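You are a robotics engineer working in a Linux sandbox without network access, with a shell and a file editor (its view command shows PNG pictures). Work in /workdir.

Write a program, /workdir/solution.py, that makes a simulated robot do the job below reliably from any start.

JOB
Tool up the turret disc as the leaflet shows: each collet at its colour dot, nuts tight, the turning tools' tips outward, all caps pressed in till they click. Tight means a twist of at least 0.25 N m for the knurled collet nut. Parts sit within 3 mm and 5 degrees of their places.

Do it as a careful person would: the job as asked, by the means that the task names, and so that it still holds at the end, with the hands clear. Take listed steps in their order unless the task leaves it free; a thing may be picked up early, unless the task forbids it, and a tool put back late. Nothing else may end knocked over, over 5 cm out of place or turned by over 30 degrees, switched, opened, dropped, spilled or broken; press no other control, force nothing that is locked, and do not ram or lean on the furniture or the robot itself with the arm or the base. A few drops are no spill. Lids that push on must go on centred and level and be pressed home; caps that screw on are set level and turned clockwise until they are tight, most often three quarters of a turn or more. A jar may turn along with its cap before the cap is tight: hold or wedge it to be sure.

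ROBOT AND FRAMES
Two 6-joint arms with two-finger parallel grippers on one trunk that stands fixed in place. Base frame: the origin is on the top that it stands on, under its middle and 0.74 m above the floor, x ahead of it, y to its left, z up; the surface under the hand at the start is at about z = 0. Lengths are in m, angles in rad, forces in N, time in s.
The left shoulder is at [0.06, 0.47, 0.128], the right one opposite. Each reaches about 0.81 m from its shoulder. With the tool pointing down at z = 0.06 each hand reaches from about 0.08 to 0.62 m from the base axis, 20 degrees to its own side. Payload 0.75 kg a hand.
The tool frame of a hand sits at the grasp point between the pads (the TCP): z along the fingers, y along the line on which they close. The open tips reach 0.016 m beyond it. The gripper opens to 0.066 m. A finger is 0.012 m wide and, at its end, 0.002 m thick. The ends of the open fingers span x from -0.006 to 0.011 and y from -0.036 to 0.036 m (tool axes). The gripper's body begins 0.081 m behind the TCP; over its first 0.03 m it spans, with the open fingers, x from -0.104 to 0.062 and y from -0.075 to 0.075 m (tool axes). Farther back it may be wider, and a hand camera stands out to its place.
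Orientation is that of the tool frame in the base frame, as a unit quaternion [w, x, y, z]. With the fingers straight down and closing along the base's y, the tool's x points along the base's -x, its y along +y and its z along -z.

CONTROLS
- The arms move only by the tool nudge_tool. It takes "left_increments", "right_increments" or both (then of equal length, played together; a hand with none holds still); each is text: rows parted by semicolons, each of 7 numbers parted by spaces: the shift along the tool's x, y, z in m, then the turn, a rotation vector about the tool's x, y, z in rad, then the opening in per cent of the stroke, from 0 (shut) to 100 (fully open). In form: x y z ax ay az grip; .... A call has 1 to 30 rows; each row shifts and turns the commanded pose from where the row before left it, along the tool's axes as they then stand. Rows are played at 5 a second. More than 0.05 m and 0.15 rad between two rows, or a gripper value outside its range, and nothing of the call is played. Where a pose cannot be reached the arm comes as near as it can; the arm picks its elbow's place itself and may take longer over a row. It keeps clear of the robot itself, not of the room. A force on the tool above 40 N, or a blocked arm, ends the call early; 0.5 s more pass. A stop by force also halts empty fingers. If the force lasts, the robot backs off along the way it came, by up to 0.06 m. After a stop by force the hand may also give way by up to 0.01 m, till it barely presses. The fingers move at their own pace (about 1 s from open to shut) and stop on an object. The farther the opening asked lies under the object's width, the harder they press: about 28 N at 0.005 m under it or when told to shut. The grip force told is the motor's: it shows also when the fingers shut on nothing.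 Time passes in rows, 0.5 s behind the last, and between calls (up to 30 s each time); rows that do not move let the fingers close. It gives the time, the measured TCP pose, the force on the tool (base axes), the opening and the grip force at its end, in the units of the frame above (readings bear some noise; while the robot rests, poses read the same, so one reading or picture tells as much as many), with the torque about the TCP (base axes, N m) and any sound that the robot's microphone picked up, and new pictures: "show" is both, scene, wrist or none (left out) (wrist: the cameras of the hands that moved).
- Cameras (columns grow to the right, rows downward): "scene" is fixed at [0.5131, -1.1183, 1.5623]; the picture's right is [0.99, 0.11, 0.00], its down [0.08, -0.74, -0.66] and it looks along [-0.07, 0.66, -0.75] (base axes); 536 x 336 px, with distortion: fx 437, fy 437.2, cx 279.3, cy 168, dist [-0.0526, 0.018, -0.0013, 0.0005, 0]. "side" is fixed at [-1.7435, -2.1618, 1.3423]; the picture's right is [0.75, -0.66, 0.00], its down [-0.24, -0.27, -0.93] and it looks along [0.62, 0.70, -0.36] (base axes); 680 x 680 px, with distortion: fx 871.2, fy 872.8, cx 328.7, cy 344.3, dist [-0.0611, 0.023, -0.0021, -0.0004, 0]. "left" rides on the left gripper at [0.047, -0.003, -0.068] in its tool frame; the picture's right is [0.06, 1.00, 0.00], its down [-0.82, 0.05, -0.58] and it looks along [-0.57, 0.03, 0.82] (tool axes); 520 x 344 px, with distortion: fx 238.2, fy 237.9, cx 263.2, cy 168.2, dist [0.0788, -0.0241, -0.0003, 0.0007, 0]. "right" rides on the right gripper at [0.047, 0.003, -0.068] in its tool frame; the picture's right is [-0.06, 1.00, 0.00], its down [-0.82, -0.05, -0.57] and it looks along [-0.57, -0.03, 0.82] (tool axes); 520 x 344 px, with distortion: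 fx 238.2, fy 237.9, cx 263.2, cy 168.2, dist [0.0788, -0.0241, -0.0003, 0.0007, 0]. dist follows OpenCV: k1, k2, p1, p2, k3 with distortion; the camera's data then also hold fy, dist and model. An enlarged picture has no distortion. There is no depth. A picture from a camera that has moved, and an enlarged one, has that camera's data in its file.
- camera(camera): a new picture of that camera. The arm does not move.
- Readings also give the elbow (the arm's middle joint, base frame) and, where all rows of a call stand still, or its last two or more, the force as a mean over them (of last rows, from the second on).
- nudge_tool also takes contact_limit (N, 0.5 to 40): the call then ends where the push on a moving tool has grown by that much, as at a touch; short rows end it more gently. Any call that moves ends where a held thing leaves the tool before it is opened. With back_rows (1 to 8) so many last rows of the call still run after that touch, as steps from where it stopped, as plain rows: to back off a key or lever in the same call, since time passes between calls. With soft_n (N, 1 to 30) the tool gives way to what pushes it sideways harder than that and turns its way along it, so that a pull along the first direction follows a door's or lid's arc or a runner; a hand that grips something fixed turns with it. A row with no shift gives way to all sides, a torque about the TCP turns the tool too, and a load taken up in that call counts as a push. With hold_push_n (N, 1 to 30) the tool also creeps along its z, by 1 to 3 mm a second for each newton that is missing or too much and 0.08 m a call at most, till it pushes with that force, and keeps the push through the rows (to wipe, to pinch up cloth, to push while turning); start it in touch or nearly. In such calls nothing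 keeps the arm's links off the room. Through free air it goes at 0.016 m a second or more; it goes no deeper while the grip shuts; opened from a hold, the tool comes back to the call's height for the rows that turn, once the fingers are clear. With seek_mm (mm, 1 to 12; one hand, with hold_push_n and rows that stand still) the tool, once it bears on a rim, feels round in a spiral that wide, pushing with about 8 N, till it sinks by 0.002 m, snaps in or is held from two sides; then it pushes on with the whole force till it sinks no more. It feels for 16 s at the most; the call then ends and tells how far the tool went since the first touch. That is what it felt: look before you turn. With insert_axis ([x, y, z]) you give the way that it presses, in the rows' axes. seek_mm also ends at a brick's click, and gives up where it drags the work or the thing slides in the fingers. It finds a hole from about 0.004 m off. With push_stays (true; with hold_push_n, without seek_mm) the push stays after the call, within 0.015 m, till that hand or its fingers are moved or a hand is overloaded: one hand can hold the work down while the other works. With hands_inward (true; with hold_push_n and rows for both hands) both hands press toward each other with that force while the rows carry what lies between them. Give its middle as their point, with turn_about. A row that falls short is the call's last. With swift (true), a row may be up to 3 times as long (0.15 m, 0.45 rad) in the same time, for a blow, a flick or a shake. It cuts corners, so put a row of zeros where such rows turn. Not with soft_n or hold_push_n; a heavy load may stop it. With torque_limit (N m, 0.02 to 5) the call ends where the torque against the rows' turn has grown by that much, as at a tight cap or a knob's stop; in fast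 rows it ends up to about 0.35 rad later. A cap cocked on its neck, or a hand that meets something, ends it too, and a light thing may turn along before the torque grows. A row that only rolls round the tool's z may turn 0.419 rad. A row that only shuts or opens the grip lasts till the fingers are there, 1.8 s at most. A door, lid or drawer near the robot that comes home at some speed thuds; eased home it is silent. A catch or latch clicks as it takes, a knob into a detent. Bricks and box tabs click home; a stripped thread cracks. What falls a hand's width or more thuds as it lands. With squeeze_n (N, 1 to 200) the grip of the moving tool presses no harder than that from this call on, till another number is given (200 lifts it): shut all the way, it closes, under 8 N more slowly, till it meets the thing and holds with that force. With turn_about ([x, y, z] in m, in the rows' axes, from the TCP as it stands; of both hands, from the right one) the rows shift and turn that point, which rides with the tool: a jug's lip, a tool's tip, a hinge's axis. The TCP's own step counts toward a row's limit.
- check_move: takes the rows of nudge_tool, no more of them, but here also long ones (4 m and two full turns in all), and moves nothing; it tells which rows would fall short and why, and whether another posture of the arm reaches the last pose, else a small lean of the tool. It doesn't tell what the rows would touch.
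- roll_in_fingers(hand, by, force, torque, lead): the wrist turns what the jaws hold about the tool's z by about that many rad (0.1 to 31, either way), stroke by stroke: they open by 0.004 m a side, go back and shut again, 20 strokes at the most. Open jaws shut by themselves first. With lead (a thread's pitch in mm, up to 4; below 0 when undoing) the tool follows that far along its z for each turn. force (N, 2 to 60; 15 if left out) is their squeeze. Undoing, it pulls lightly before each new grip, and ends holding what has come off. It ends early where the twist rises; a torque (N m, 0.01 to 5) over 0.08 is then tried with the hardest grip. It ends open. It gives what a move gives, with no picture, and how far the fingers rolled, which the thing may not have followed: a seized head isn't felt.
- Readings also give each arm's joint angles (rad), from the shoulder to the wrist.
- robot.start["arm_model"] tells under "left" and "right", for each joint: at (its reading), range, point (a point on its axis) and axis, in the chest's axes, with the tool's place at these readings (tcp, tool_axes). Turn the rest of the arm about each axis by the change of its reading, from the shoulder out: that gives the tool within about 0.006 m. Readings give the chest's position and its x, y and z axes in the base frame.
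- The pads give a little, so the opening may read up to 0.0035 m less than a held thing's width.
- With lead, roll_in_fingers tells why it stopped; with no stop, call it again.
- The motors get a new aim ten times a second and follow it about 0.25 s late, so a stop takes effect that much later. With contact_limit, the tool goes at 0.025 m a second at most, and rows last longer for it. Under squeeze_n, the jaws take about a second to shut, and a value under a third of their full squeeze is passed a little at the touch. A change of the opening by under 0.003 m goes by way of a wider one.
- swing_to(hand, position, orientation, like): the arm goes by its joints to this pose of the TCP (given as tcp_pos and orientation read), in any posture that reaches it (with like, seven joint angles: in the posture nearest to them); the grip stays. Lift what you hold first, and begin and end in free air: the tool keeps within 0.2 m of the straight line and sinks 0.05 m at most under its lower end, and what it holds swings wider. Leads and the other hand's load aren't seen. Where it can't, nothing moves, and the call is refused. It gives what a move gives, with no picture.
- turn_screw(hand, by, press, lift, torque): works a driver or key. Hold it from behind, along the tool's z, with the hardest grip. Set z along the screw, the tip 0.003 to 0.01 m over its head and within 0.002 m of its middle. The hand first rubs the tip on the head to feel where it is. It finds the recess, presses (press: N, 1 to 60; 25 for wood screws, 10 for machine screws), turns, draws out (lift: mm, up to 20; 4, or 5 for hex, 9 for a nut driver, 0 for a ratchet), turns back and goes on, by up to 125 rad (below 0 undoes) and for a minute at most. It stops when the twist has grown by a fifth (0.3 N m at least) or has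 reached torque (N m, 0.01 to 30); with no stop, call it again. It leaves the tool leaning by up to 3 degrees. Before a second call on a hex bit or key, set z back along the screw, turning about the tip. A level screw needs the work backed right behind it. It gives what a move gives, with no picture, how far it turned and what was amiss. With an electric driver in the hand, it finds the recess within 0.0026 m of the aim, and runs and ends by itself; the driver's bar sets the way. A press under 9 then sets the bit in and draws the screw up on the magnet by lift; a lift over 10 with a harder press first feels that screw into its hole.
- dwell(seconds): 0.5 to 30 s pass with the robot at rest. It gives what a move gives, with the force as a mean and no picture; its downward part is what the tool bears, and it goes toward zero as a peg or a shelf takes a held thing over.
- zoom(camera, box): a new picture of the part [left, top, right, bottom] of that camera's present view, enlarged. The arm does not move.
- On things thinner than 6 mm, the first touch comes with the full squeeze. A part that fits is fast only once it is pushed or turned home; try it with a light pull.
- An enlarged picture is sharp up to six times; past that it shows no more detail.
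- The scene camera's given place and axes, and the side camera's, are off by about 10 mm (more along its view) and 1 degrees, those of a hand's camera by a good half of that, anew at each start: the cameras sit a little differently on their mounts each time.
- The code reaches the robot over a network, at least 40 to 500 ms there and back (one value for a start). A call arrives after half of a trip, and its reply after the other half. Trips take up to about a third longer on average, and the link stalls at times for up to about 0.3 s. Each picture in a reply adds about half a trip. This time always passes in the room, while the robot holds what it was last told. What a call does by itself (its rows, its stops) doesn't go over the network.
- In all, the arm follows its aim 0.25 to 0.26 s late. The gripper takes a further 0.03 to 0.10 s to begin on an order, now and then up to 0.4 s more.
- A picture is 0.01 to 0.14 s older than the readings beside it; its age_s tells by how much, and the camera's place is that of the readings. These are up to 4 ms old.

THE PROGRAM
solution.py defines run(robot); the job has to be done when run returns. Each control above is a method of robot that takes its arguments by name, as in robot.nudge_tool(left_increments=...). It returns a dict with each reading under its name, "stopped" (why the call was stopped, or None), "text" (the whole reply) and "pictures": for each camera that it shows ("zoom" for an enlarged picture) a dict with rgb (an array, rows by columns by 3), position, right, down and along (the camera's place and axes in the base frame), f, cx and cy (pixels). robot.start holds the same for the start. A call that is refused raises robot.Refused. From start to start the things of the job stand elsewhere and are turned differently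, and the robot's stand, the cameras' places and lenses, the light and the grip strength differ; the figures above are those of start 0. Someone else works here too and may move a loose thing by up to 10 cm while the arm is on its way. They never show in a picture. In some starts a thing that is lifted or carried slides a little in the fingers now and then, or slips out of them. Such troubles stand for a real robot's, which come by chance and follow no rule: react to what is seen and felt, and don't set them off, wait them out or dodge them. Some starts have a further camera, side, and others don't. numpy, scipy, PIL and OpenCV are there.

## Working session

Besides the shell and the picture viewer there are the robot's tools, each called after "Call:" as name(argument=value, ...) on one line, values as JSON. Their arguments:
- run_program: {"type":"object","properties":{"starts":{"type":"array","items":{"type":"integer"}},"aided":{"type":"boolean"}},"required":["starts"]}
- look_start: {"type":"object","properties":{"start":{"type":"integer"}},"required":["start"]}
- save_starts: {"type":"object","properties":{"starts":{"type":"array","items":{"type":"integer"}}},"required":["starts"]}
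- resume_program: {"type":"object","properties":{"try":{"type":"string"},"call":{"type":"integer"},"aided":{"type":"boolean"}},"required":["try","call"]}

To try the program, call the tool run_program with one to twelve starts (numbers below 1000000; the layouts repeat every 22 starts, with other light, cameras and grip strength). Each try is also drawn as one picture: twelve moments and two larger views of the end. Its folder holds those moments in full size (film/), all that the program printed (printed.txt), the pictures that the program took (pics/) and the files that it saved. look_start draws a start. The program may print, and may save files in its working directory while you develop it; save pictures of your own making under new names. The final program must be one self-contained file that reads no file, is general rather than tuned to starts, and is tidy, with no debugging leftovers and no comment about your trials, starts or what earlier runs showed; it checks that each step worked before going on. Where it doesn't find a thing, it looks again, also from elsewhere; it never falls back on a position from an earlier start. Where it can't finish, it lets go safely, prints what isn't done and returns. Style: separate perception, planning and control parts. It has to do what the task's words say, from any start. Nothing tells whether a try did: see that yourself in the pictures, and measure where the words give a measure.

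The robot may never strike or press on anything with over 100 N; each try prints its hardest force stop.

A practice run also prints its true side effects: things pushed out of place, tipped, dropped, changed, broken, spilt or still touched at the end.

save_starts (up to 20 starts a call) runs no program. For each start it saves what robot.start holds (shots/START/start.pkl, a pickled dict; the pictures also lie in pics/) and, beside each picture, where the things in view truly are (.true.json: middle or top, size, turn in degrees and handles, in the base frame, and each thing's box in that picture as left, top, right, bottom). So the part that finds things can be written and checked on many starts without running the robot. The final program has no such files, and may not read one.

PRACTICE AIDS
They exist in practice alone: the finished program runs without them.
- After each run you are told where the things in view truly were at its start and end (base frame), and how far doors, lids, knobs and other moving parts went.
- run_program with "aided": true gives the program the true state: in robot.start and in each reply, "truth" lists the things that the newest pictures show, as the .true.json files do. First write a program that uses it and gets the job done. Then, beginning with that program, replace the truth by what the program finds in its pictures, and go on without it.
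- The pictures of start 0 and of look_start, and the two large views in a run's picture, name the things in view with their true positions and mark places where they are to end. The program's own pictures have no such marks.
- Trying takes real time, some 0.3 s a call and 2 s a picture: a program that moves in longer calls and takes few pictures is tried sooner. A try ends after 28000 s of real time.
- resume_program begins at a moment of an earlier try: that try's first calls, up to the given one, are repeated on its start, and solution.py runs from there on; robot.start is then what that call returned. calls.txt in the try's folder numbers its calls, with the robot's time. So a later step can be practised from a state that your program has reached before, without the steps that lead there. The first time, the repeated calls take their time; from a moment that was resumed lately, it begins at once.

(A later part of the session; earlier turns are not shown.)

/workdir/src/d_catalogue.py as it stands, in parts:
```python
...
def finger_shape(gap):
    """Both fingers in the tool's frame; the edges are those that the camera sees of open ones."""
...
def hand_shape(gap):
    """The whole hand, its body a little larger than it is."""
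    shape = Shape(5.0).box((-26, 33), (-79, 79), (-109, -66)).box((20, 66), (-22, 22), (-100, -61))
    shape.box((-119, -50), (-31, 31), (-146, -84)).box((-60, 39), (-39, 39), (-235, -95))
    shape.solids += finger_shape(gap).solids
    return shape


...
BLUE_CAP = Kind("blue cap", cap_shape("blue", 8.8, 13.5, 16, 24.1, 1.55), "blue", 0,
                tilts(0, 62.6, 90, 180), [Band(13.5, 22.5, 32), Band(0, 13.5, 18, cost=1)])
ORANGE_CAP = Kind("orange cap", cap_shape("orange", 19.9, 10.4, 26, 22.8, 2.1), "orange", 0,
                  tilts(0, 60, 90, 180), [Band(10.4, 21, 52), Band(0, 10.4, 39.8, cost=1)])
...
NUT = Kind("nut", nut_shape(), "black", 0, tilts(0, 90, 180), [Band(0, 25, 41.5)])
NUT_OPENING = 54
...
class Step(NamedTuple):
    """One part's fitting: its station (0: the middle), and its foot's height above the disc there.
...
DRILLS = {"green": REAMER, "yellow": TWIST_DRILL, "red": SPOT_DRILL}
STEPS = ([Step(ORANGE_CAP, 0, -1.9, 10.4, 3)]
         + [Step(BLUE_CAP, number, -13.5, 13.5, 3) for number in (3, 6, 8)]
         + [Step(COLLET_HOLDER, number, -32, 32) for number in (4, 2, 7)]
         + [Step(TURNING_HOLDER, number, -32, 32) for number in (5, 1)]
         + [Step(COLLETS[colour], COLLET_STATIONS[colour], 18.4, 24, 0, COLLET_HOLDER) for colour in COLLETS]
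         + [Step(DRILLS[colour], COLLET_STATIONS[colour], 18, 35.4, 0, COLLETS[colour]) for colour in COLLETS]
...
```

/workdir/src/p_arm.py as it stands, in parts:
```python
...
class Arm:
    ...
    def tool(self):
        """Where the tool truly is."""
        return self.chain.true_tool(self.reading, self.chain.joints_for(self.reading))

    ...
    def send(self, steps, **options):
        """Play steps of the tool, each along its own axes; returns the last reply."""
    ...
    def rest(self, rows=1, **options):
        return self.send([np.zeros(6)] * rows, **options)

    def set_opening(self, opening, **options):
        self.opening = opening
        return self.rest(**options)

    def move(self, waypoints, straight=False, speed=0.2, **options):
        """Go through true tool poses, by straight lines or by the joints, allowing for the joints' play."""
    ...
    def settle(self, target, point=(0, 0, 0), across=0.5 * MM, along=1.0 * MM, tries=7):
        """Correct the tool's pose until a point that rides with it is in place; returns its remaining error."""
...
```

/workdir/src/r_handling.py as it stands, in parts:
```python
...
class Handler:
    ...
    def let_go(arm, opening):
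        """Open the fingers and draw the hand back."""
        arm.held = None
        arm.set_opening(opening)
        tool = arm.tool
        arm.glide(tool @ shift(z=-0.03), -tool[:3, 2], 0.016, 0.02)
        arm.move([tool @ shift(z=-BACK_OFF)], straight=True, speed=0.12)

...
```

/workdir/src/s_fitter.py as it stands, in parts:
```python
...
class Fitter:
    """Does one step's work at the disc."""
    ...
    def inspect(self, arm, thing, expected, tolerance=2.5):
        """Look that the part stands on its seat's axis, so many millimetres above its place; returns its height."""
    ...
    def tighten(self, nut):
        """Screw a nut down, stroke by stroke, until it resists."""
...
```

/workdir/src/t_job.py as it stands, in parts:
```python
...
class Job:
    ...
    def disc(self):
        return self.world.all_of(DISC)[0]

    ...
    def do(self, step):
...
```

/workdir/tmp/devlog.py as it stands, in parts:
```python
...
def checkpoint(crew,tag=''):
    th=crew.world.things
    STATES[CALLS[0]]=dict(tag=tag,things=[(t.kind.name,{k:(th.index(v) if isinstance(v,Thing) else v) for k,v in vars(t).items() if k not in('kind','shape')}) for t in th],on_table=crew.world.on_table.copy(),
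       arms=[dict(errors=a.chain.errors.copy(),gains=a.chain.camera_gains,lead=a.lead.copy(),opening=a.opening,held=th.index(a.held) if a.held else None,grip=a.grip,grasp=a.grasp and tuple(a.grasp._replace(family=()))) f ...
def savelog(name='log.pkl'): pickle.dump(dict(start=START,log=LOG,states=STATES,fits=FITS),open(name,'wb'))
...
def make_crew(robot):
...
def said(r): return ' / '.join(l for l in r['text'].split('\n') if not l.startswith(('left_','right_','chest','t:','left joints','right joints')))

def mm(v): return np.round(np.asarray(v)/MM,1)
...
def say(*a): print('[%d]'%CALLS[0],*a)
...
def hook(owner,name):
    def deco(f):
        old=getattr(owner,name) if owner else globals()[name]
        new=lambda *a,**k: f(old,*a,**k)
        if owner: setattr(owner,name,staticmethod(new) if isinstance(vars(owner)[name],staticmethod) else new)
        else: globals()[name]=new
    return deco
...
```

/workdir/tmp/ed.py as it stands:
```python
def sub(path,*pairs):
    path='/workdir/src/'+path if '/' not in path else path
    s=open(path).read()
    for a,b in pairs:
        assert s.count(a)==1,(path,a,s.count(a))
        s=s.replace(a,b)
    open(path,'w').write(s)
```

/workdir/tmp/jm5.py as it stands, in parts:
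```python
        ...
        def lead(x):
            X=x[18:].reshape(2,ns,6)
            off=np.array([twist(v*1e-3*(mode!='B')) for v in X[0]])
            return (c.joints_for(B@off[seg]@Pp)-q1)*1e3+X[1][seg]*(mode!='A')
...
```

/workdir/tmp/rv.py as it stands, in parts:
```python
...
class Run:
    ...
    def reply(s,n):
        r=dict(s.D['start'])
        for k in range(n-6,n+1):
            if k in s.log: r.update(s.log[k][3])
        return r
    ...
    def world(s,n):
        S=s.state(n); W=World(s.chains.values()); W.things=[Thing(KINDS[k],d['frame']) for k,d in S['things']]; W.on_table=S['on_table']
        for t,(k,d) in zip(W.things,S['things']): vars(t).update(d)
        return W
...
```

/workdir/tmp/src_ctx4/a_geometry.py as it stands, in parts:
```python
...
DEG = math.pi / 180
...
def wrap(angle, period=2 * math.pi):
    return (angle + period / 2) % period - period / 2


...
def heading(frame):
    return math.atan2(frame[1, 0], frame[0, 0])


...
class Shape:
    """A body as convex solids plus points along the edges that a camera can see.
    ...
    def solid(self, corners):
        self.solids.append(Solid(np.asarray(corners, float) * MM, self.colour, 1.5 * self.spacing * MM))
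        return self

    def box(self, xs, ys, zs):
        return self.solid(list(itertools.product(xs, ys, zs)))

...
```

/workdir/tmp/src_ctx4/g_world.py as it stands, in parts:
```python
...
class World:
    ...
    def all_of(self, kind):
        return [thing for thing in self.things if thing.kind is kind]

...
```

```bash
cd /workdir && cat tmp/devlog.py tmp/e7.py tmp/e6.py tmp/mk.sh tmp/pr.sh tmp/res.py tmp/rv.py tmp/ed.py; ls runs; ls tmp
```

```text
import pickle, time, traceback, base64, zlib, os
np.set_printoptions(precision=1, suppress=True, linewidth=200)
LOG=[]; CALLS=[0]; STATES={}; START={}
KINDS={k.name:k for k in [DISC,PLATE,RACK,LEAFLET,MAST,ARM_BASE,*PARTS]}
_call=Link.call
def _logged(self, control, **a):
    r=_call(self, control, **a); CALLS[0]+=1
    LOG.append((CALLS[0],control,a,{k:v for k,v in r.items() if k!='pictures'},{k:{n:x for n,x in p.items() if n!='rgb'} for k,p in r.get('pictures',{}).items()}))
    return r
Link.call=_logged
FITS=[]
def checkpoint(crew,tag=''):
    th=crew.world.things
    STATES[CALLS[0]]=dict(tag=tag,things=[(t.kind.name,{k:(th.index(v) if isinstance(v,Thing) else v) for k,v in vars(t).items() if k not in('kind','shape')}) for t in th],on_table=crew.world.on_table.copy(),
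       arms=[dict(errors=a.chain.errors.copy(),gains=a.chain.camera_gains,lead=a.lead.copy(),opening=a.opening,held=th.index(a.held) if a.held else None,grip=a.grip,grasp=a.grasp and tuple(a.grasp._replace(family=()))) for a in crew.arms],reply={k:v for k,v in crew.link.reply.items() if k!='pictures'})
def savelog(name='log.pkl'): pickle.dump(dict(start=START,log=LOG,states=STATES,fits=FITS),open(name,'wb'))
class _Start:
    def __init__(s,start): s.start=start
def make_crew(robot):
    if 'RESUME' not in globals():
        START.update(robot.start); START['pictures']={k:dict(p,rgb=np.zeros_like(p['rgb'])) for k,p in robot.start['pictures'].items() if k in('left','right')}
        return Crew(robot),False
    start,n,S=pickle.loads(zlib.decompress(base64.b64decode(RESUME))); START.update(start); CALLS[0]=n
    crew=Crew(_Start(start)); crew.link.robot=robot; crew.link.reply={**start,**S['reply'],**robot.start}; crew.lowest=TRAVEL_HEIGHT
    crew.world.things=th=[Thing(KINDS[n],d['frame']) for n,d in S['things']]; crew.world.on_table=S['on_table']
    for t,(n,d) in zip(th,S['things']):
        vars(t).update(d)
    for a,d in zip(crew.arms,S['arms']):
        a.chain.errors=d['errors']; a.chain.camera_gains=d['gains']; a.chain.calibrated=True; a.lens.relocate(); a.lead=d['lead']; a.opening=d['opening']; a.grip=d['grip']; a.grasp=d.get('grasp') and Grasp(*d['grasp']); a.held=None if d['held'] is None else th[d['held']]
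    return crew,True
def note(view,things,tag):
    im=view.rgb[:,:,::-1].copy()
    for k,(shape,F) in enumerate(things):
        _,px,_,_=outline_in(view,shape,inverse(view.frame)@F)
        for u,v in px: cv2.circle(im,(int(round(u)),int(round(v))),0,[(0,0,255),(0,255,255),(255,0,255)][k%3],-1)
    cv2.imwrite('n%04d_%s.png'%(CALLS[0],tag),im)
def said(r): return ' / '.join(l for l in r['text'].split('\n') if not l.startswith(('left_','right_','chest','t:','left joints','right joints')))

def mm(v): return np.round(np.asarray(v)/MM,1)
def tw(T): v=untwist(T); return np.r_[v[:3]/MM,v[3:]/DEG].round(1)
def say(*a): print('[%d]'%CALLS[0],*a)
def desc(h):
    if h.chain is None: return '-'
    G=h.grasp.frame; return '%s p%d h%.0f w%d c%.1f o%d'%(h.chain.side[0],angle_between(G[:3,2],-UP)/DEG*(1 if G[2,0]>=0 else -1),apply(G,(PAD_X,0,TIP_Z))[2]*1000,h.grasp.width,h.cost,h.opening)
def hook(owner,name):
    def deco(f):
        old=getattr(owner,name) if owner else globals()[name]
        new=lambda *a,**k: f(old,*a,**k)
        if owner: setattr(owner,name,staticmethod(new) if isinstance(vars(owner)[name],staticmethod) else new)
        else: globals()[name]=new
    return deco
@hook(None,'sight_resting')
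def _(old,world,view,thing):
    sc,F=old(world,view,thing); note(view,[(thing.shape,F)],'pre'); FITS.append((CALLS[0],'pre',F,thing.kind.name)); say(' pre %.2f'%sc,mm(apply(F,thing.shape.middle)-thing.middle)); return sc,F
@hook(None,'sight_held')
def _(old,view,tool,shape,grip,*a,**k):
    f=old(view,tool,shape,grip,*a,**k); g=inverse(tool)@f.frame; note(view,[(shape,f.frame)],'held')
    FITS.append((CALLS[0],'held',f.frame)); say(' held %.2f/%d'%(f.support,f.seen),mm(apply(g,shape.middle)-apply(grip,shape.middle)),rotvec(g[:3,:3]@grip[:3,:3].T)/DEG); return f
@hook(None,'sight_fixed')
def _(old,world,view,thing,frame):
    f=old(world,view,thing,frame); note(view,[(thing.shape,f.frame)]+[(t.shape,t.frame) for t in world.things if t.frame[2,3]>.06 and t.kind in PARTS and not t.fitted],'seat')
    say(' seat %s %.2f/%d'%(thing.kind.name,f.support,f.seen),mm(apply(f.frame,thing.shape.middle)-apply(frame,thing.shape.middle))); return f
@hook(None,'sight_offered')
def _(old,view,thing,*a):
    f=old(view,thing,*a); note(view,[(thing.shape,f.frame)],'offer'); say(' offer %.2f/%d'%(f.support,f.seen),mm(apply(f.frame,thing.shape.middle)-thing.middle)); return f
@hook(Handler,'pick')
def _(old,s,thing,hold): say('pick',thing.kind.name,mm(thing.middle),'up %.1f'%thing.frame[2,2],desc(hold)); return old(s,thing,hold)
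@hook(Handler,'grab')
def _(old,s,arm,thing,grasp):
    old(s,arm,thing,grasp); say(' grabbed gap %.1f'%arm.gap,tw(inverse(thing.frame@grasp.frame)@arm.tool))
@hook(Handler,'set_down')
def _(old,s,hold): checkpoint(s.crew,'set'); say('set down',mm(hold.frame[:3,3]),'up %.1f'%hold.frame[2,2],desc(hold)); return old(s,hold)
@hook(Handler,'hand_over')
def _(old,s,a,b): checkpoint(s.crew,'over'); say('hand over',mm(a.frame[:3,3]),desc(a),'|',desc(b)); return old(s,a,b)
@hook(Fitter,'insert')
def _(old,s,hold): checkpoint(s.crew,'ins'); say('insert',s.step,desc(hold)); return old(s,hold)
@hook(Fitter,'tighten')
def _(old,s,nut): checkpoint(s.crew,'screw'); return old(s,nut)
@hook(Job,'do')
def _(old,s,step):
    checkpoint(s.crew,'%s %d'%(step.kind.name,step.number)); savelog(); return old(s,step)
class Abort(BaseException): pass
BUDGET=[1500,14]; TROUBLES=[]
@hook(Job,'recover')
def _(old,s,trouble):
    TROUBLES.append(trouble); checkpoint(s.crew,'trouble')
    if len(TROUBLES)>BUDGET[1]: raise Abort()
    return old(s,trouble)
@hook(Link,'call')
def _(old,s,control,**a):
    if len(LOG)>BUDGET[0]: raise Abort()
    r=old(s,control,**a)
    if r.get('heard') or r.get('stopped'): say('   ',r.get('heard') or '',(r.get('stopped') or '')[:70])
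    return r
TRACE=[]
@hook(Arm,'move')
def _(old,s,*a,**k):
    r=old(s,*a,**k)
    if s.held: TRACE.append((s.held.frame.copy(),s.lag.copy()))
    return r
@hook(Fitter,'lower')
def _(old,s,arm,probe):
    del TRACE[:]; ok=old(s,arm,probe); T=s.error@s.place; ax=np.array([np.cross(arm.tool[:3,1],UP),arm.tool[:3,1],UP])
    rows=['%.1f,%.1f,%.0f'%tuple(ax@(F-T)[:3,3]/MM)+('(%.0f)'%(-l[2]/MM) if l[2]<-MM else '') for F,l in TRACE if (F-T)[2,3]<(s.step.entry+6)*MM]
    say(' lower',ok,' '.join(rows)); return ok
@hook(Fitter,'sight_seat')
def _(old,s,arm): s.error=old(s,arm); return s.error
@hook(None,'sight_seated')
def _(old,world,view,thing,place,heights):
    f,h=old(world,view,thing,place,heights); note(view,[(thing.shape,f.frame)],'done'); FITS.append((CALLS[0],'done',f.frame,thing.kind.name))
    say(' done %.2f/%d h%.1f'%(f.support,f.seen,h),mm(apply(f.frame,thing.shape.middle)-apply(place,thing.shape.middle))[:2],'tilt %.1f'%(angle_between(f.frame[:3,2],UP)/DEG)); return f,h
def probe(job):
    crew=job.crew; arm=crew.arms[1]; D=job.disc.frame; out=(D@station(2))[:3,0]; edge=D[:3,3]+out*.1332; a=math.atan2(out[1],out[0])
    arm.set_opening(0)
    for name,yaw in(('y',90),('+x',0),('-x',180)):
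        tools=[pose(edge,rot(UP*(a+yaw*DEG+k*math.pi))@POINTING_DOWN[:3,:3]) for k in ((0,1) if name=='y' else (0,))]
        T=min(tools,key=lambda T:arm.chain.strain(T))
        if not np.isfinite(arm.chain.strain(T)): say(name,'unreachable'); continue
        crew.go(arm,shift(*out*.045)@shift(z=.06)@T)
        for depth in(5,15,27,40,54):
            A=shift(z=(16-depth)*MM)@T
            arm.move([shift(*out*.042)@A],straight=True); arm.settle(shift(*out*.042)@A,tries=2)
            H=hand_shape(0); O=Obstacles([(DISC.shape,D)],False)
            arm.glide(shift(*-out*.005)@A,-out,.005,.006)
            say(name,depth,'touch at %.1f, depth %.1f, model clearance %.1f'%((arm.tool[:3,3]-edge)@out/MM,16-(arm.tool[2,3]-edge[2])/MM,O.clearance(H,arm.tool)/MM),np.round(arm.tool[:3,:3].T@out,1),arm.force)
            arm.move([shift(*out*.042)@A],straight=True)
        arm.move([shift(*out*.045)@shift(z=.06)@T],straight=True)
    crew.park(arm)
def run(robot):
    crew,resumed=make_crew(robot); job=Job(crew); W=crew.world
    try:
        probe(job)
        for step in STEPS[sum(t.fitted for t in W.things):15]: job.do(step)
        checkpoint(crew,'end')
    except (Exception,Abort): traceback.print_exc()
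    savelog()
@hook(Fitter,'press')
def _(old,s,arm,step,target):
    rel=lambda: tw(inverse(target)@arm.tool@arm.grip)
    a=rel(); t=s.crew.link.reply['t']; r=old(s,arm,step,target)
    say(' press',a,'->',rel(),arm.force,'%.0fs'%(r['t']-t),said(r).replace('the commanded pose is now the measured one','')[-150:])
    s.handler.check_grip(arm); say(' now',rel())
def screw(job,step):
    crew=job.crew; nut=[t for t in job.world.all_of(NUT) if t.fitted and np.linalg.norm((t.frame-job.disc.frame@step.place)[:2,3])<.01][0]
    checkpoint(crew,'screw %d'%step.number)
    grasps=[Grasp(shift(z=.017)@turn(Y_AXIS,p*DEG)@POINTING_DOWN,41.5,abs(p)*.3,(p,)) for p in range(-21,22,3)]
    c,(h,)=cheapest([best_grasp([Options(ch,Obstacles(job.world.bodies(nut)),NUT,grasps,[NUT.twins(nut.frame)])]) for ch in job.chains])
    arm=crew.arm_for(h); say('screw',desc(h)); arm.opening=h.opening; crew.go(arm,h.tool@shift(z=-BACK_OFF))
    def look():
        v=arm.zoom(apply(nut.frame,nut.shape.corners*1.5),4); f=fit_pose(nut.shape,nut.frame,[v],np.array([5,4,3,2,1,.7])*MM,[MM,MM,6*MM,3*DEG,3*DEG,DEG],others=job.world.bodies(nut)); note(v,[(nut.shape,f.frame)],'nut'); say(' nut %.2f'%f.support,tw(inverse(nut.frame)@f.frame))
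    look(); arm.glide(h.tool,h.tool[:3,2]); arm.settle(h.tool)
    for k in range(3):
        r=crew.link.call('roll_in_fingers',hand=arm.side,by=12.0,force=15,torque=0.4,lead=1.5); say(' roll',said(r),tw(inverse(h.tool)@arm.tool),r['t'],arm.gap)
        if 'tight' in r['text'] or 'twist' in r['text']: break
    arm.lead[:]=0; job.handler.let_go(arm,h.opening); look()
def run(robot):
    crew,resumed=make_crew(robot); job=Job(crew); W=crew.world
    try:
        if not resumed:
            job.scout.survey(); say('missing',[k.name for k in job.scout.missing(PARTS)],crew.link.reply['t'],'disc',mm(job.disc.frame[:3,3]),heading(job.disc.frame)/DEG)
        for step in STEPS[sum(t.fitted for t in W.things):]:
            job.do(step)
            if step.kind is NUT: screw(job,step)
        checkpoint(crew,'end')
        for arm in crew.arms: crew.park(arm)
    except Exception: traceback.print_exc()
    savelog()
#!/bin/bash
# usage: mk.sh [extra.py]  -> solution.py = src/*.py (+ extra)
cd /workdir; python - "$@" <<'P'
import glob,sys
parts=[open(f).read().strip('\n') for f in sorted(glob.glob('src/*.py'))+sys.argv[1:]]
open('solution.py','w').write('\n\n\n'.join(parts)+'\n')
P
python -m py_compile solution.py && wc -l solution.py
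#!/bin/bash
sed -e 's/  */ /g; s/\[ /[/g; s/ \]/]/g; s/the \(left\|right\) tool went since the first touch/went/; s/stopped in row [0-9]* (\(left\|right\) hand): //; s/; the commanded pose is now.*//; s/it sank and bears again, or is held from two sides/SANK/' /workdir/runs/$1/printed.txt | cut -c1-${W:-200}
# usage: res.py rundir [call]  -> lists checkpoints, or writes tmp/resume.py
import sys,pickle,zlib,base64
D=pickle.load(open('/workdir/runs/%s/log.pkl'%sys.argv[1],'rb'))
if len(sys.argv)<3: print([(n,s['tag']) for n,s in D['states'].items()]); sys.exit()
n=int(sys.argv[2]); open('/workdir/tmp/resume.py','w').write('RESUME=%r\n'%base64.b64encode(zlib.compress(pickle.dumps((D['start'],n,D['states'][n])))).decode())
exec(open('/workdir/tmp/dev.py').read())
KINDS={k.name:k for k in [DISC,PLATE,RACK,LEAFLET,MAST,ARM_BASE,*PARTS]}
class Run:
    def __init__(s,name):
        s.dir='/workdir/runs/'+name; s.D=D=pickle.load(open(s.dir+'/log.pkl','rb'))
        files=sorted((f for f in glob.glob(s.dir+'/pics/*.png') if int(os.path.basename(f).split('_')[0])>0),key=lambda f:int(os.path.basename(f).split('_')[0]))
        calls=[c for c in D['log'] if c[4]]; files=files[len(files)-len(calls):] if len(files)>len(calls) else files
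        s.files={c[0]:f for c,f in zip(calls,files)}; s.log={c[0]:c for c in D['log']}
        s.chains={k:Chain(D['start'],k) for k in('left','right')}
        if D['states']:
            for c,d in zip(s.chains.values(),list(D['states'].values())[-1]['arms']): c.errors=d['errors']; c.camera_gains=d['gains']; c.calibrated=True
    def reply(s,n):
        r=dict(s.D['start'])
        for k in range(n-6,n+1):
            if k in s.log: r.update(s.log[k][3])
        return r
    def side(s,n): return s.log[n][2]['camera']
    def view(s,n):
        c=s.log[n]; p=dict(list(c[4].values())[0],rgb=cv2.imread(s.files[n])[:,:,::-1].copy())
        return HandView(p,s.chains[s.side(n)],s.reply(n))
    def tool(s,n,side=None):
        c=s.chains[side or s.side(n)]; r=c.read_tool(s.reply(n)); return c.true_tool(r,c.joints_for(r))
    def state(s,n): return s.D['states'][max(k for k in s.D['states'] if k<=n)]
    def world(s,n):
        S=s.state(n); W=World(s.chains.values()); W.things=[Thing(KINDS[k],d['frame']) for k,d in S['things']]; W.on_table=S['on_table']
        for t,(k,d) in zip(W.things,S['things']): vars(t).update(d)
        return W
    def notes(s,tag): return sorted(int(os.path.basename(f)[1:5]) for f in glob.glob(s.dir+'/n*_%s.png'%tag))
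    def held(s,n):
        S=s.state(n); a=S['arms'][s.side(n)=='right']
        return (KINDS[S['things'][a['held']][0]],a['grip'],a['grasp']) if a['held'] is not None else (None,None,None)
def big(view,items,scale=2,crop=None):
    im=(np.clip((view.rgb[:,:,::-1]/255.)**0.6,0,1)*255).astype(np.uint8)
    im=cv2.resize(im,None,fx=scale,fy=scale,interpolation=cv2.INTER_CUBIC)
    for k,(shape,F) in enumerate(items):
        for u,v in (outline_in(view,shape,inverse(view.frame)@F)[1]+.5)*scale-.5: cv2.circle(im,(int(round(u)),int(round(v))),1,[(0,0,255),(0,255,255),(255,0,255)][k%3],-1)
    return im
def sub(path,*pairs):
    path='/workdir/src/'+path if '/' not in path else path
    s=open(path).read()
    for a,b in pairs:
        assert s.count(a)==1,(path,a,s.count(a))
        s=s.replace(a,b)
    open(path,'w').write(s)
002_start0
003_start0
004_start0
005_start0
006_start0
007_start0
008_start0
009_start0
009_start22
009_start44
010_start44
011_start44
012_start110
012_start111
012_start112
012_start113
012_start114
012_start115
012_start116
012_start117
012_start118
012_start119
013_start120
013_start121
013_start122
013_start123
013_start124
013_start125
013_start126
013_start127
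013_start128
013_start129
014_start0
014_start1
015_start130
015_start131
015_start132
015_start133
016_start112
016_start114
016_start117
016_start123
016_start125
016_start127
017_start0
018_start0
018_start1
019_start111
019_start112
020_start111
020_start112
021_start111
_all.py
allv.pkl
allv2.pkl
base.py
cal0.pkl
cal44.py
dev.py
devlog.py
discfit.py
discfit2.py
e1.py
e2.py
e3.py
e4.py
e5.py
e6.py
e7.py
ed.py
err44.pkl
hand.pkl
jm.py
jm2.py
jm3.py
jm4.py
jm5.py
kin.py
lay.py
lg.py
lib.py
m0.png
m1.png
mk.sh
mo.py
mock.py
mont.py
o1.txt
o2.txt
obs.pkl
old_best_shift.py
parts.pkl
pfit.py
pr.sh
rect.py
res.py
resume.py
rv.py
src_ctx3
src_ctx4
sv.py
t1.py
t10.py
t11.py
t12.py
t13.py
t14.py
t15.py
t16.py
t2.py
t20.py
t21.py
t22.py
t23.py
t24.py
t25.py
t26.py
t27.py
t28.py
t29.py
t3.py
t4.py
t5.py
t6.py
t7.py
t8.py
t9.py
v.png
world110.pkl
world111.pkl
world112.pkl
world113.pkl
world114.pkl
world115.pkl
world116.pkl
world117.pkl
world118.pkl
world119.pkl
world120.pkl
world121.pkl
world122.pkl
world123.pkl
world124.pkl
world125.pkl
world126.pkl
world127.pkl
world128.pkl
world129.pkl
world130.pkl
world131.pkl
world132.pkl
world133.pkl
x.py
```

```bash
cd /workdir && cp -r src tmp/src_ctx5 && cat > tmp/x.py <<'P'
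exec(open('tmp/ed.py').read())
sub('d_catalogue.py',
('''    """The whole hand, its body a little larger than it is."""
    shape = Shape(5.0).box((-26, 33), (-79, 79), (-109, -66)).box((20, 66), (-22, 22), (-100, -61))
    shape.box((-119, -50), (-31, 31), (-146, -84)).box((-60, 39), (-39, 39), (-235, -95))
    shape.solids += finger_shape(gap).solids
    return shape
''','''    """The room that the whole hand takes, a little more than it looks."""
    shape = Shape(5.0).box((-26, 33), (-79, 79), (-109, -66)).box((20, 66), (-22, 22), (-100, -61))
    shape.box((-119, -50), (-31, 31), (-146, -84)).box((-60, 39), (-39, 39), (-235, -95))
    shape.spacing = 2.0
    rings = [((8.1, -2), 1.7, 16), ((22, -25), 27, -45), ((26, -26), 30, -68)]
    for side in (1, -1):
        shape.solid([(x, side * (gap / 2 + y), z) for xs, thickness, z in rings for x in xs for y in (0, thickness)])
    return shape
'''),
('''Step(ORANGE_CAP, 0, -1.9, 10.4, 3)''','''Step(ORANGE_CAP, 0, 0, 8.5, 2)'''),
('''Step(BLUE_CAP, number, -13.5, 13.5, 3)''','''Step(BLUE_CAP, number, -11, 11, 2)'''))
P
python tmp/x.py; python tmp/res.py 020_start111; cat > tmp/e8.py <<'P'
def zt(arm): return np.array(arm.link.reply[arm.side+'_wrist_torque'])[2]
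@hook(Arm,'move')
def _(old,s,*a,**k):
    h=heading(s.tool); r=old(s,*a,**k)
    if 'torque_limit' in k: say('  stroke %.0f tz %.2f'%(wrap(heading(s.tool)-h)/DEG,zt(s)),s.force,'gap %.1f'%s.gap,mm(s.tool[:3,3]),'%.0f'%r['t'])
    return r
def screw(job,step,mode):
    crew=job.crew; nut=[t for t in job.world.all_of(NUT) if t.fitted and np.linalg.norm((t.frame-job.disc.frame@step.place)[:2,3])<.01][0]
    F=Fitter(crew,job.handler,step); arm,tools=F.tighten(nut); say('first stop',len(tools),said(crew.link.reply))
    arm.rest(3); say('rest %.2f'%zt(arm))
    if mode:
        arm.set_opening(NUT_OPENING); arm.rest(2); say('open %.2f'%zt(arm)); arm.move([tools[2],tools[0]],straight=True); arm.settle(tools[0],tries=3); say('back %.2f'%zt(arm)); arm.set_opening(0); say('shut %.2f'%zt(arm)); h=heading(arm.tool)
        if mode==1:
            for k in range(14):
                r=arm.send([np.r_[0,0,0,0,0,.05],np.zeros(6)]); say('   cmd %.2f turned %.1f tz %.2f'%(.05*(k+1),wrap(heading(arm.tool)-h)/DEG,zt(arm)),arm.force,'gap %.1f'%arm.gap)
                if abs(zt(arm))>.8: break
        else:
            r=arm.send([np.r_[0,0,0,0,0,.04]]*20,torque_limit=.4); say('   turned %.1f tz %.2f'%(wrap(heading(arm.tool)-h)/DEG,zt(arm)),said(r)); arm.rest(3); say('rest %.2f'%zt(arm))
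    arm.lead[:]=0; job.handler.let_go(arm,NUT_OPENING); F.inspect(arm,nut,0,9)
def run(robot):
    crew,resumed=make_crew(robot); job=Job(crew); W=crew.world; mode=0
    try:
        for step in STEPS[sum(t.fitted for t in W.things):]:
            job.do(step)
            if step.kind is NUT: screw(job,step,mode); mode+=1
        checkpoint(crew,'end')
    except (Exception,Abort): traceback.print_exc()
    savelog()
P
python tmp/res.py 020_start111 554; tmp/mk.sh tmp/devlog.py tmp/resume.py tmp/e8.py
```

```text
[(110, 'orange cap 0'), (125, 'ins'), (141, 'blue cap 3'), (152, 'ins'), (168, 'blue cap 6'), (208, 'ins'), (222, 'blue cap 8'), (232, 'ins'), (247, 'collet holder 4'), (261, 'ins'), (278, 'collet holder 2'), (291, 'ins'), (303, 'collet holder 7'), (317, 'ins'), (334, 'turning holder 5'), (347, 'ins'), (361, 'turning holder 1'), (373, 'ins'), (386, 'red collet 2'), (401, 'ins'), (414, 'yellow collet 4'), (429, 'ins'), (442, 'green collet 7'), (454, 'ins'), (468, 'spot drill 2'), (480, 'ins'), (495, 'twist drill 4'), (508, 'ins'), (524, 'reamer 7'), (536, 'ins'), (554, 'nut 7'), (570, 'ins'), (587, 'screw 7'), (604, 'nut 4'), (620, 'ins'), (635, 'screw 4'), (653, 'nut 2'), (664, 'ins'), (679, 'screw 2'), (695, 'facing tool 1'), (705, 'ins'), (722, 'threading tool 5'), (732, 'set'), (755, 'ins'), (773, 'end')]
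2654 solution.py
```

Call:
resume_program(try="020_start111", call=554)

```text
start 111: the program ran to its end; ended at 3746 s after 1501 calls; force stops 0; side effects: tu nut2 is still touched; picture: runs/022_start111/film.png
truly, at the start (base frame, m): collet holder middle [0.293, 0.531, 0.037], turned 135.0 degrees; red collet middle [0.31, -0.167, 0.038], turned -73.0 degrees; gold spot drill middle [0.366, -0.128, 0.037], turned -73.0 degrees; collet holder middle [0.092, 0.189, 0.037], turned -68.0 degrees; yellow collet middle [0.332, -0.239, 0.038], turned -73.0 degrees; black twist drill middle [0.381, -0.174, 0.042], turned -73.0 degrees; collet holder middle [0.498, 0.437, 0.037], turned 160.0 degrees; green collet middle [0.354, -0.311, 0.038], turned -73.0 degrees; silver reamer middle [0.395, -0.219, 0.041], turned -73.0 degrees; turning holder middle [0.451, 0.201, 0.037], turned -72.0 degrees; black facing tool middle [0.401, -0.268, 0.039], turned -73.0 degrees; turning holder middle [0.184, 0.2, 0.037], turned 93.0 degrees; silver threading tool middle [0.416, -0.314, 0.039], turned -73.0 degrees; knurled collet nut middle [0.091, -0.08, 0.013], turned 152.0 degrees; knurled collet nut middle [0.037, -0.201, 0.013], turned 91.0 degrees; knurled collet nut middle [0.128, -0.256, 0.013], turned -170.0 degrees
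truly, at the end (base frame, m): collet holder middle [0.226, 0.145, 0.086], turned 36.0 degrees; red collet middle [0.197, -0.023, 0.096], turned -14.0 degrees; gold spot drill middle [0.391, -0.114, 0.037], turned -87.0 degrees; collet holder middle [0.198, -0.022, 0.065], turned -136.0 degrees; yellow collet middle [0.342, -0.022, 0.096], turned -42.0 degrees; black twist drill middle [0.212, -0.059, 0.005], turned -54.0 degrees; collet holder middle [0.342, -0.022, 0.065], turned 135.0 degrees; green collet middle [0.366, -0.295, 0.038], turned -78.0 degrees; silver reamer middle [0.412, -0.207, 0.041], turned -79.0 degrees; turning holder middle [0.485, 0.32, 0.023], turned 69.0 degrees; black facing tool middle [0.416, -0.256, 0.039], turned -81.0 degrees; turning holder middle [0.177, 0.194, 0.023], turned 145.0 degrees; silver threading tool middle [0.428, -0.303, 0.039], turned -77.0 degrees; knurled collet nut middle [0.306, 0.163, 0.073], turned -148.0 degrees; knurled collet nut middle [0.282, 0.143, 0.084], turned 128.0 degrees; knurled collet nut middle [0.269, 0.152, 0.18], turned 60.0 degrees
]
[1903]  lower False 0.8,-0.6,69(2) 0.4,-0.1,68 -1.2,-0.0,55 -0.7,1.0,45 -0.5,0.0,34 -0.9,-1.1,23(2) 1.3,0.5,19(2) 1.0,0.5,18(2) 0.7,-0.8,18(4) 1.1,-0.8,18(5)
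[1911]  held 0.65/74 [-0.3  0.3 -0.5] [-0.1  0.2  0.2]
[1915]  seat disc 0.00/0 [0. 0. 0.]
[1916]  seat collet holder 0.00/0 [0. 0. 0.]
[1931]  lower False 1.3,-1.6,71(1) 1.6,-1.3,70(1) 1.5,-1.3,69 2.1,-0.3,69 0.2,-0.7,53 0.6,0.6,45 1.1,1.1,35(1) 1.1,-0.6,24 2.6,-0.3,19(2) 3.6,0.5,19(3) 3.0,-0.4,18(6) 3.0,-0.5,19(6)
[1938]  held 0.63/74 [-0.1 -0.  -0. ] [-0.2 -0.   0.4]
[1944]  seat disc 0.00/0 [0. 0. 0.]
[1945]  seat collet holder 0.00/0 [0. 0. 0.]
[1960]  lower False -1.4,-1.6,66 -2.0,-1.2,68 -2.7,-0.2,63 -2.4,0.8,53 -3.2,-0.3,43(4) -1.7,-1.0,34 0.3,-0.1,30(4) -0.5,-0.5,24 -1.2,1.4,19(1) -1.5,1.0,19(3)
[1968]  held 0.64/74 [0.1 0.  0.3] [-0.1 -0.1  0.2]
[1971]  seat disc 0.00/0 [0. 0. 0.]
[1972]  seat collet holder 0.00/0 [0. 0. 0.]
[1985]  lower False 0.6,1.3,71 1.6,2.7,72 -0.4,1.7,70 0.0,2.0,60 -0.7,1.9,49(3) -0.3,2.3,36 -0.7,1.1,25(1) 1.6,2.6,19(2) 1.2,2.1,19(6) 1.6,2.1,19(5)
[1992]  held 0.65/74 [0.  0.2 0. ] [-0.1  0.1  0.2]
[1996]  seat disc 0.00/0 [0. 0. 0.]
[1997]  seat collet holder 0.00/0 [0. 0. 0.]
[2010]  lower False -1.2,-0.1,68 -0.7,-1.9,67 -1.6,-2.2,67 -0.0,-1.9,67(5) 1.0,-2.4,56 1.0,-2.0,54(5) 1.0,-2.1,48 1.0,-1.1,44 -0.7,-1.8,36(2)
[2016]  held 0.65/74 [ 0.2  0.2 -0.1] [-0.1 -0.   0.2]
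[2019]  seat disc 0.00/0 [0. 0. 0.]
[2020]  seat collet holder 0.00/0 [0. 0. 0.]
[2036]  lower False 2.2,0.5,64 3.3,-2.7,66 3.1,0.6,66(2) 2.1,1.0,57 2.3,1.4,45 4.3,-0.6,33 4.8,-0.6,25(2) 4.8,-0.7,19(2) 4.1,-1.2,18(2) 5.1,-0.3,19(4) 3.9,-0.6,18(5)
[2044]  held 0.64/74 [-0.3  0.1 -0.2] [-0.1  0.3  0.2]
[2047]  seat disc 0.00/0 [0. 0. 0.]
[2048]  seat collet holder 0.00/0 [0. 0. 0.]
[2054]  lower False -2.7,-0.3,67 -3.7,-0.3,69 -3.7,-0.6,70 -3.7,-0.5,62(3) -2.6,-0.5,60(9)
the nut at station 7: the nut does not go in
Traceback (most recent call last):
  File "solution.py", line 2650, in run
    job.do(step)
    ~~~~~~^^^^^^
  File "solution.py", line 2558, in <lambda>
    new=lambda *a,**k: f(old,*a,**k)
                       ~^^^^^^^^^^^^
  File "solution.py", line 2591, in _
    checkpoint(s.crew,'%s %d'%(step.kind.name,step.number)); savelog(); return old(s,step)
                                                                               ~~~^^^^^^^^
  File "solution.py", line 2508, in do
    raise Trouble(f"{step} could not be fitted")
<run_path>.Trouble: the nut at station 7 could not be fitted
```

```bash
cd /workdir && W=180 tmp/pr.sh 022_start111 | head -20; ls runs/022_start111 | head -30; head -5 runs/022_start111/calls.txt | cut -c1-200; sed -n '110,112p;300,302p;553,556p' runs/022_start111/calls.txt | cut -c1-100;  sed -n '110,112p;300,302p;553,556p' runs/020_start111/calls.txt | cut -c1-100
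```

```text
[554] pick nut [89.8 -82.3 14.6] up 1.0 l p-4 h9 w41 c0.0 o58
[558] pre 0.68 [0.8 0.1 -0.6]
[570] grabbed gap 41.2 [2.9 1. 5.9 -0.1 0.5 -0.1]
[574] insert the nut at station 7 l p-4 h3 w41 c0.3 o58
[577] held 0.56/118 [0.4 0.1 0.1] [0.1 0.7 -0.]
[579] seat disc 0.66/158 [0.6 -0. 0.6]
[580] seat collet holder 0.04/188 [0.6 -0.2 -0.]
[592] lower True -0.9,1.2,68 -0.7,0.8,69 -0.1,0.6,70 -0.5,0.6,58 -0.3,0.7,46 -0.7,-0.1,35 -1.0,-0.1,26 0.9,0.9,16 4.4,2.5,15(5) 4.2,3.8,14(5)
[597] done 0.15/168 h0.2 [-0.2 -0.1] tilt 0.5
the nut at station 7: the nut does not sit right
[835] pick nut [36.6 -202.8 13.5] up 1.0 l p39 h14 w41 c0.7 o58
[838] pre 0.68 [0.6 0.4 -0.3]
[850] grabbed gap 41.2 [-1.2 1.1 1.3 -0.4 0.3 0.1]
[854] the held thing left the tool; the comman
the nut at station 7: the nut slipped from the left hand
[1093] pick nut [38.4 -209.2 14.8] up 1.0 l p-39 h9 w41 c0.4 o58
[1095] pre 0.77 [1.6 0.7 -0.6]
[1106] grabbed gap 40.0 [-1.7 -0.1 -0.4 0.1 0.1 0.1]
[1111] insert the nut at station 7 l p-39 h11 w41 c1.2 o58
[1113] held 0.59/121 [0.3 -0.3 -0.1] [-0.1 -0. 0.1]
calls.txt
film
film.png
log.pkl
n0558_pre.png
n0577_held.png
n0579_seat.png
n0580_seat.png
n0597_done.png
n0838_pre.png
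n1095_pre.png
n1113_held.png
n1117_seat.png
n1118_seat.png
n1135_done.png
n1372_pre.png
n1387_held.png
n1389_seat.png
n1390_seat.png
n1411_held.png
n1414_seat.png
n1415_seat.png
n1430_held.png
n1433_seat.png
n1434_seat.png
n1443_held.png
n1446_seat.png
n1447_seat.png
n1469_held.png
n1472_seat.png
1 1.1 s nudge_tool
2 2.6 s nudge_tool
3 6.3 s nudge_tool
4 9.4 s nudge_tool
5 9.7 s camera
110 253.6 s zoom
111 272.7 s nudge_tool
112 274.7 s nudge_tool
300 578.5 s nudge_tool
301 579.7 s nudge_tool
302 580.8 s nudge_tool
553 1023.6 s nudge_tool
554 1024.8 s nudge_tool
555 1032.6 s nudge_tool
556 1039.3 s nudge_tool
110 253.6 s zoom
111 272.7 s nudge_tool
112 274.7 s nudge_tool
300 575.1 s nudge_tool
301 576.4 s nudge_tool
302 577.6 s nudge_tool
553 1031.4 s nudge_tool
554 1032.5 s nudge_tool
555 1040.1 s nudge_tool
556 1046.8 s nudge_tool
```

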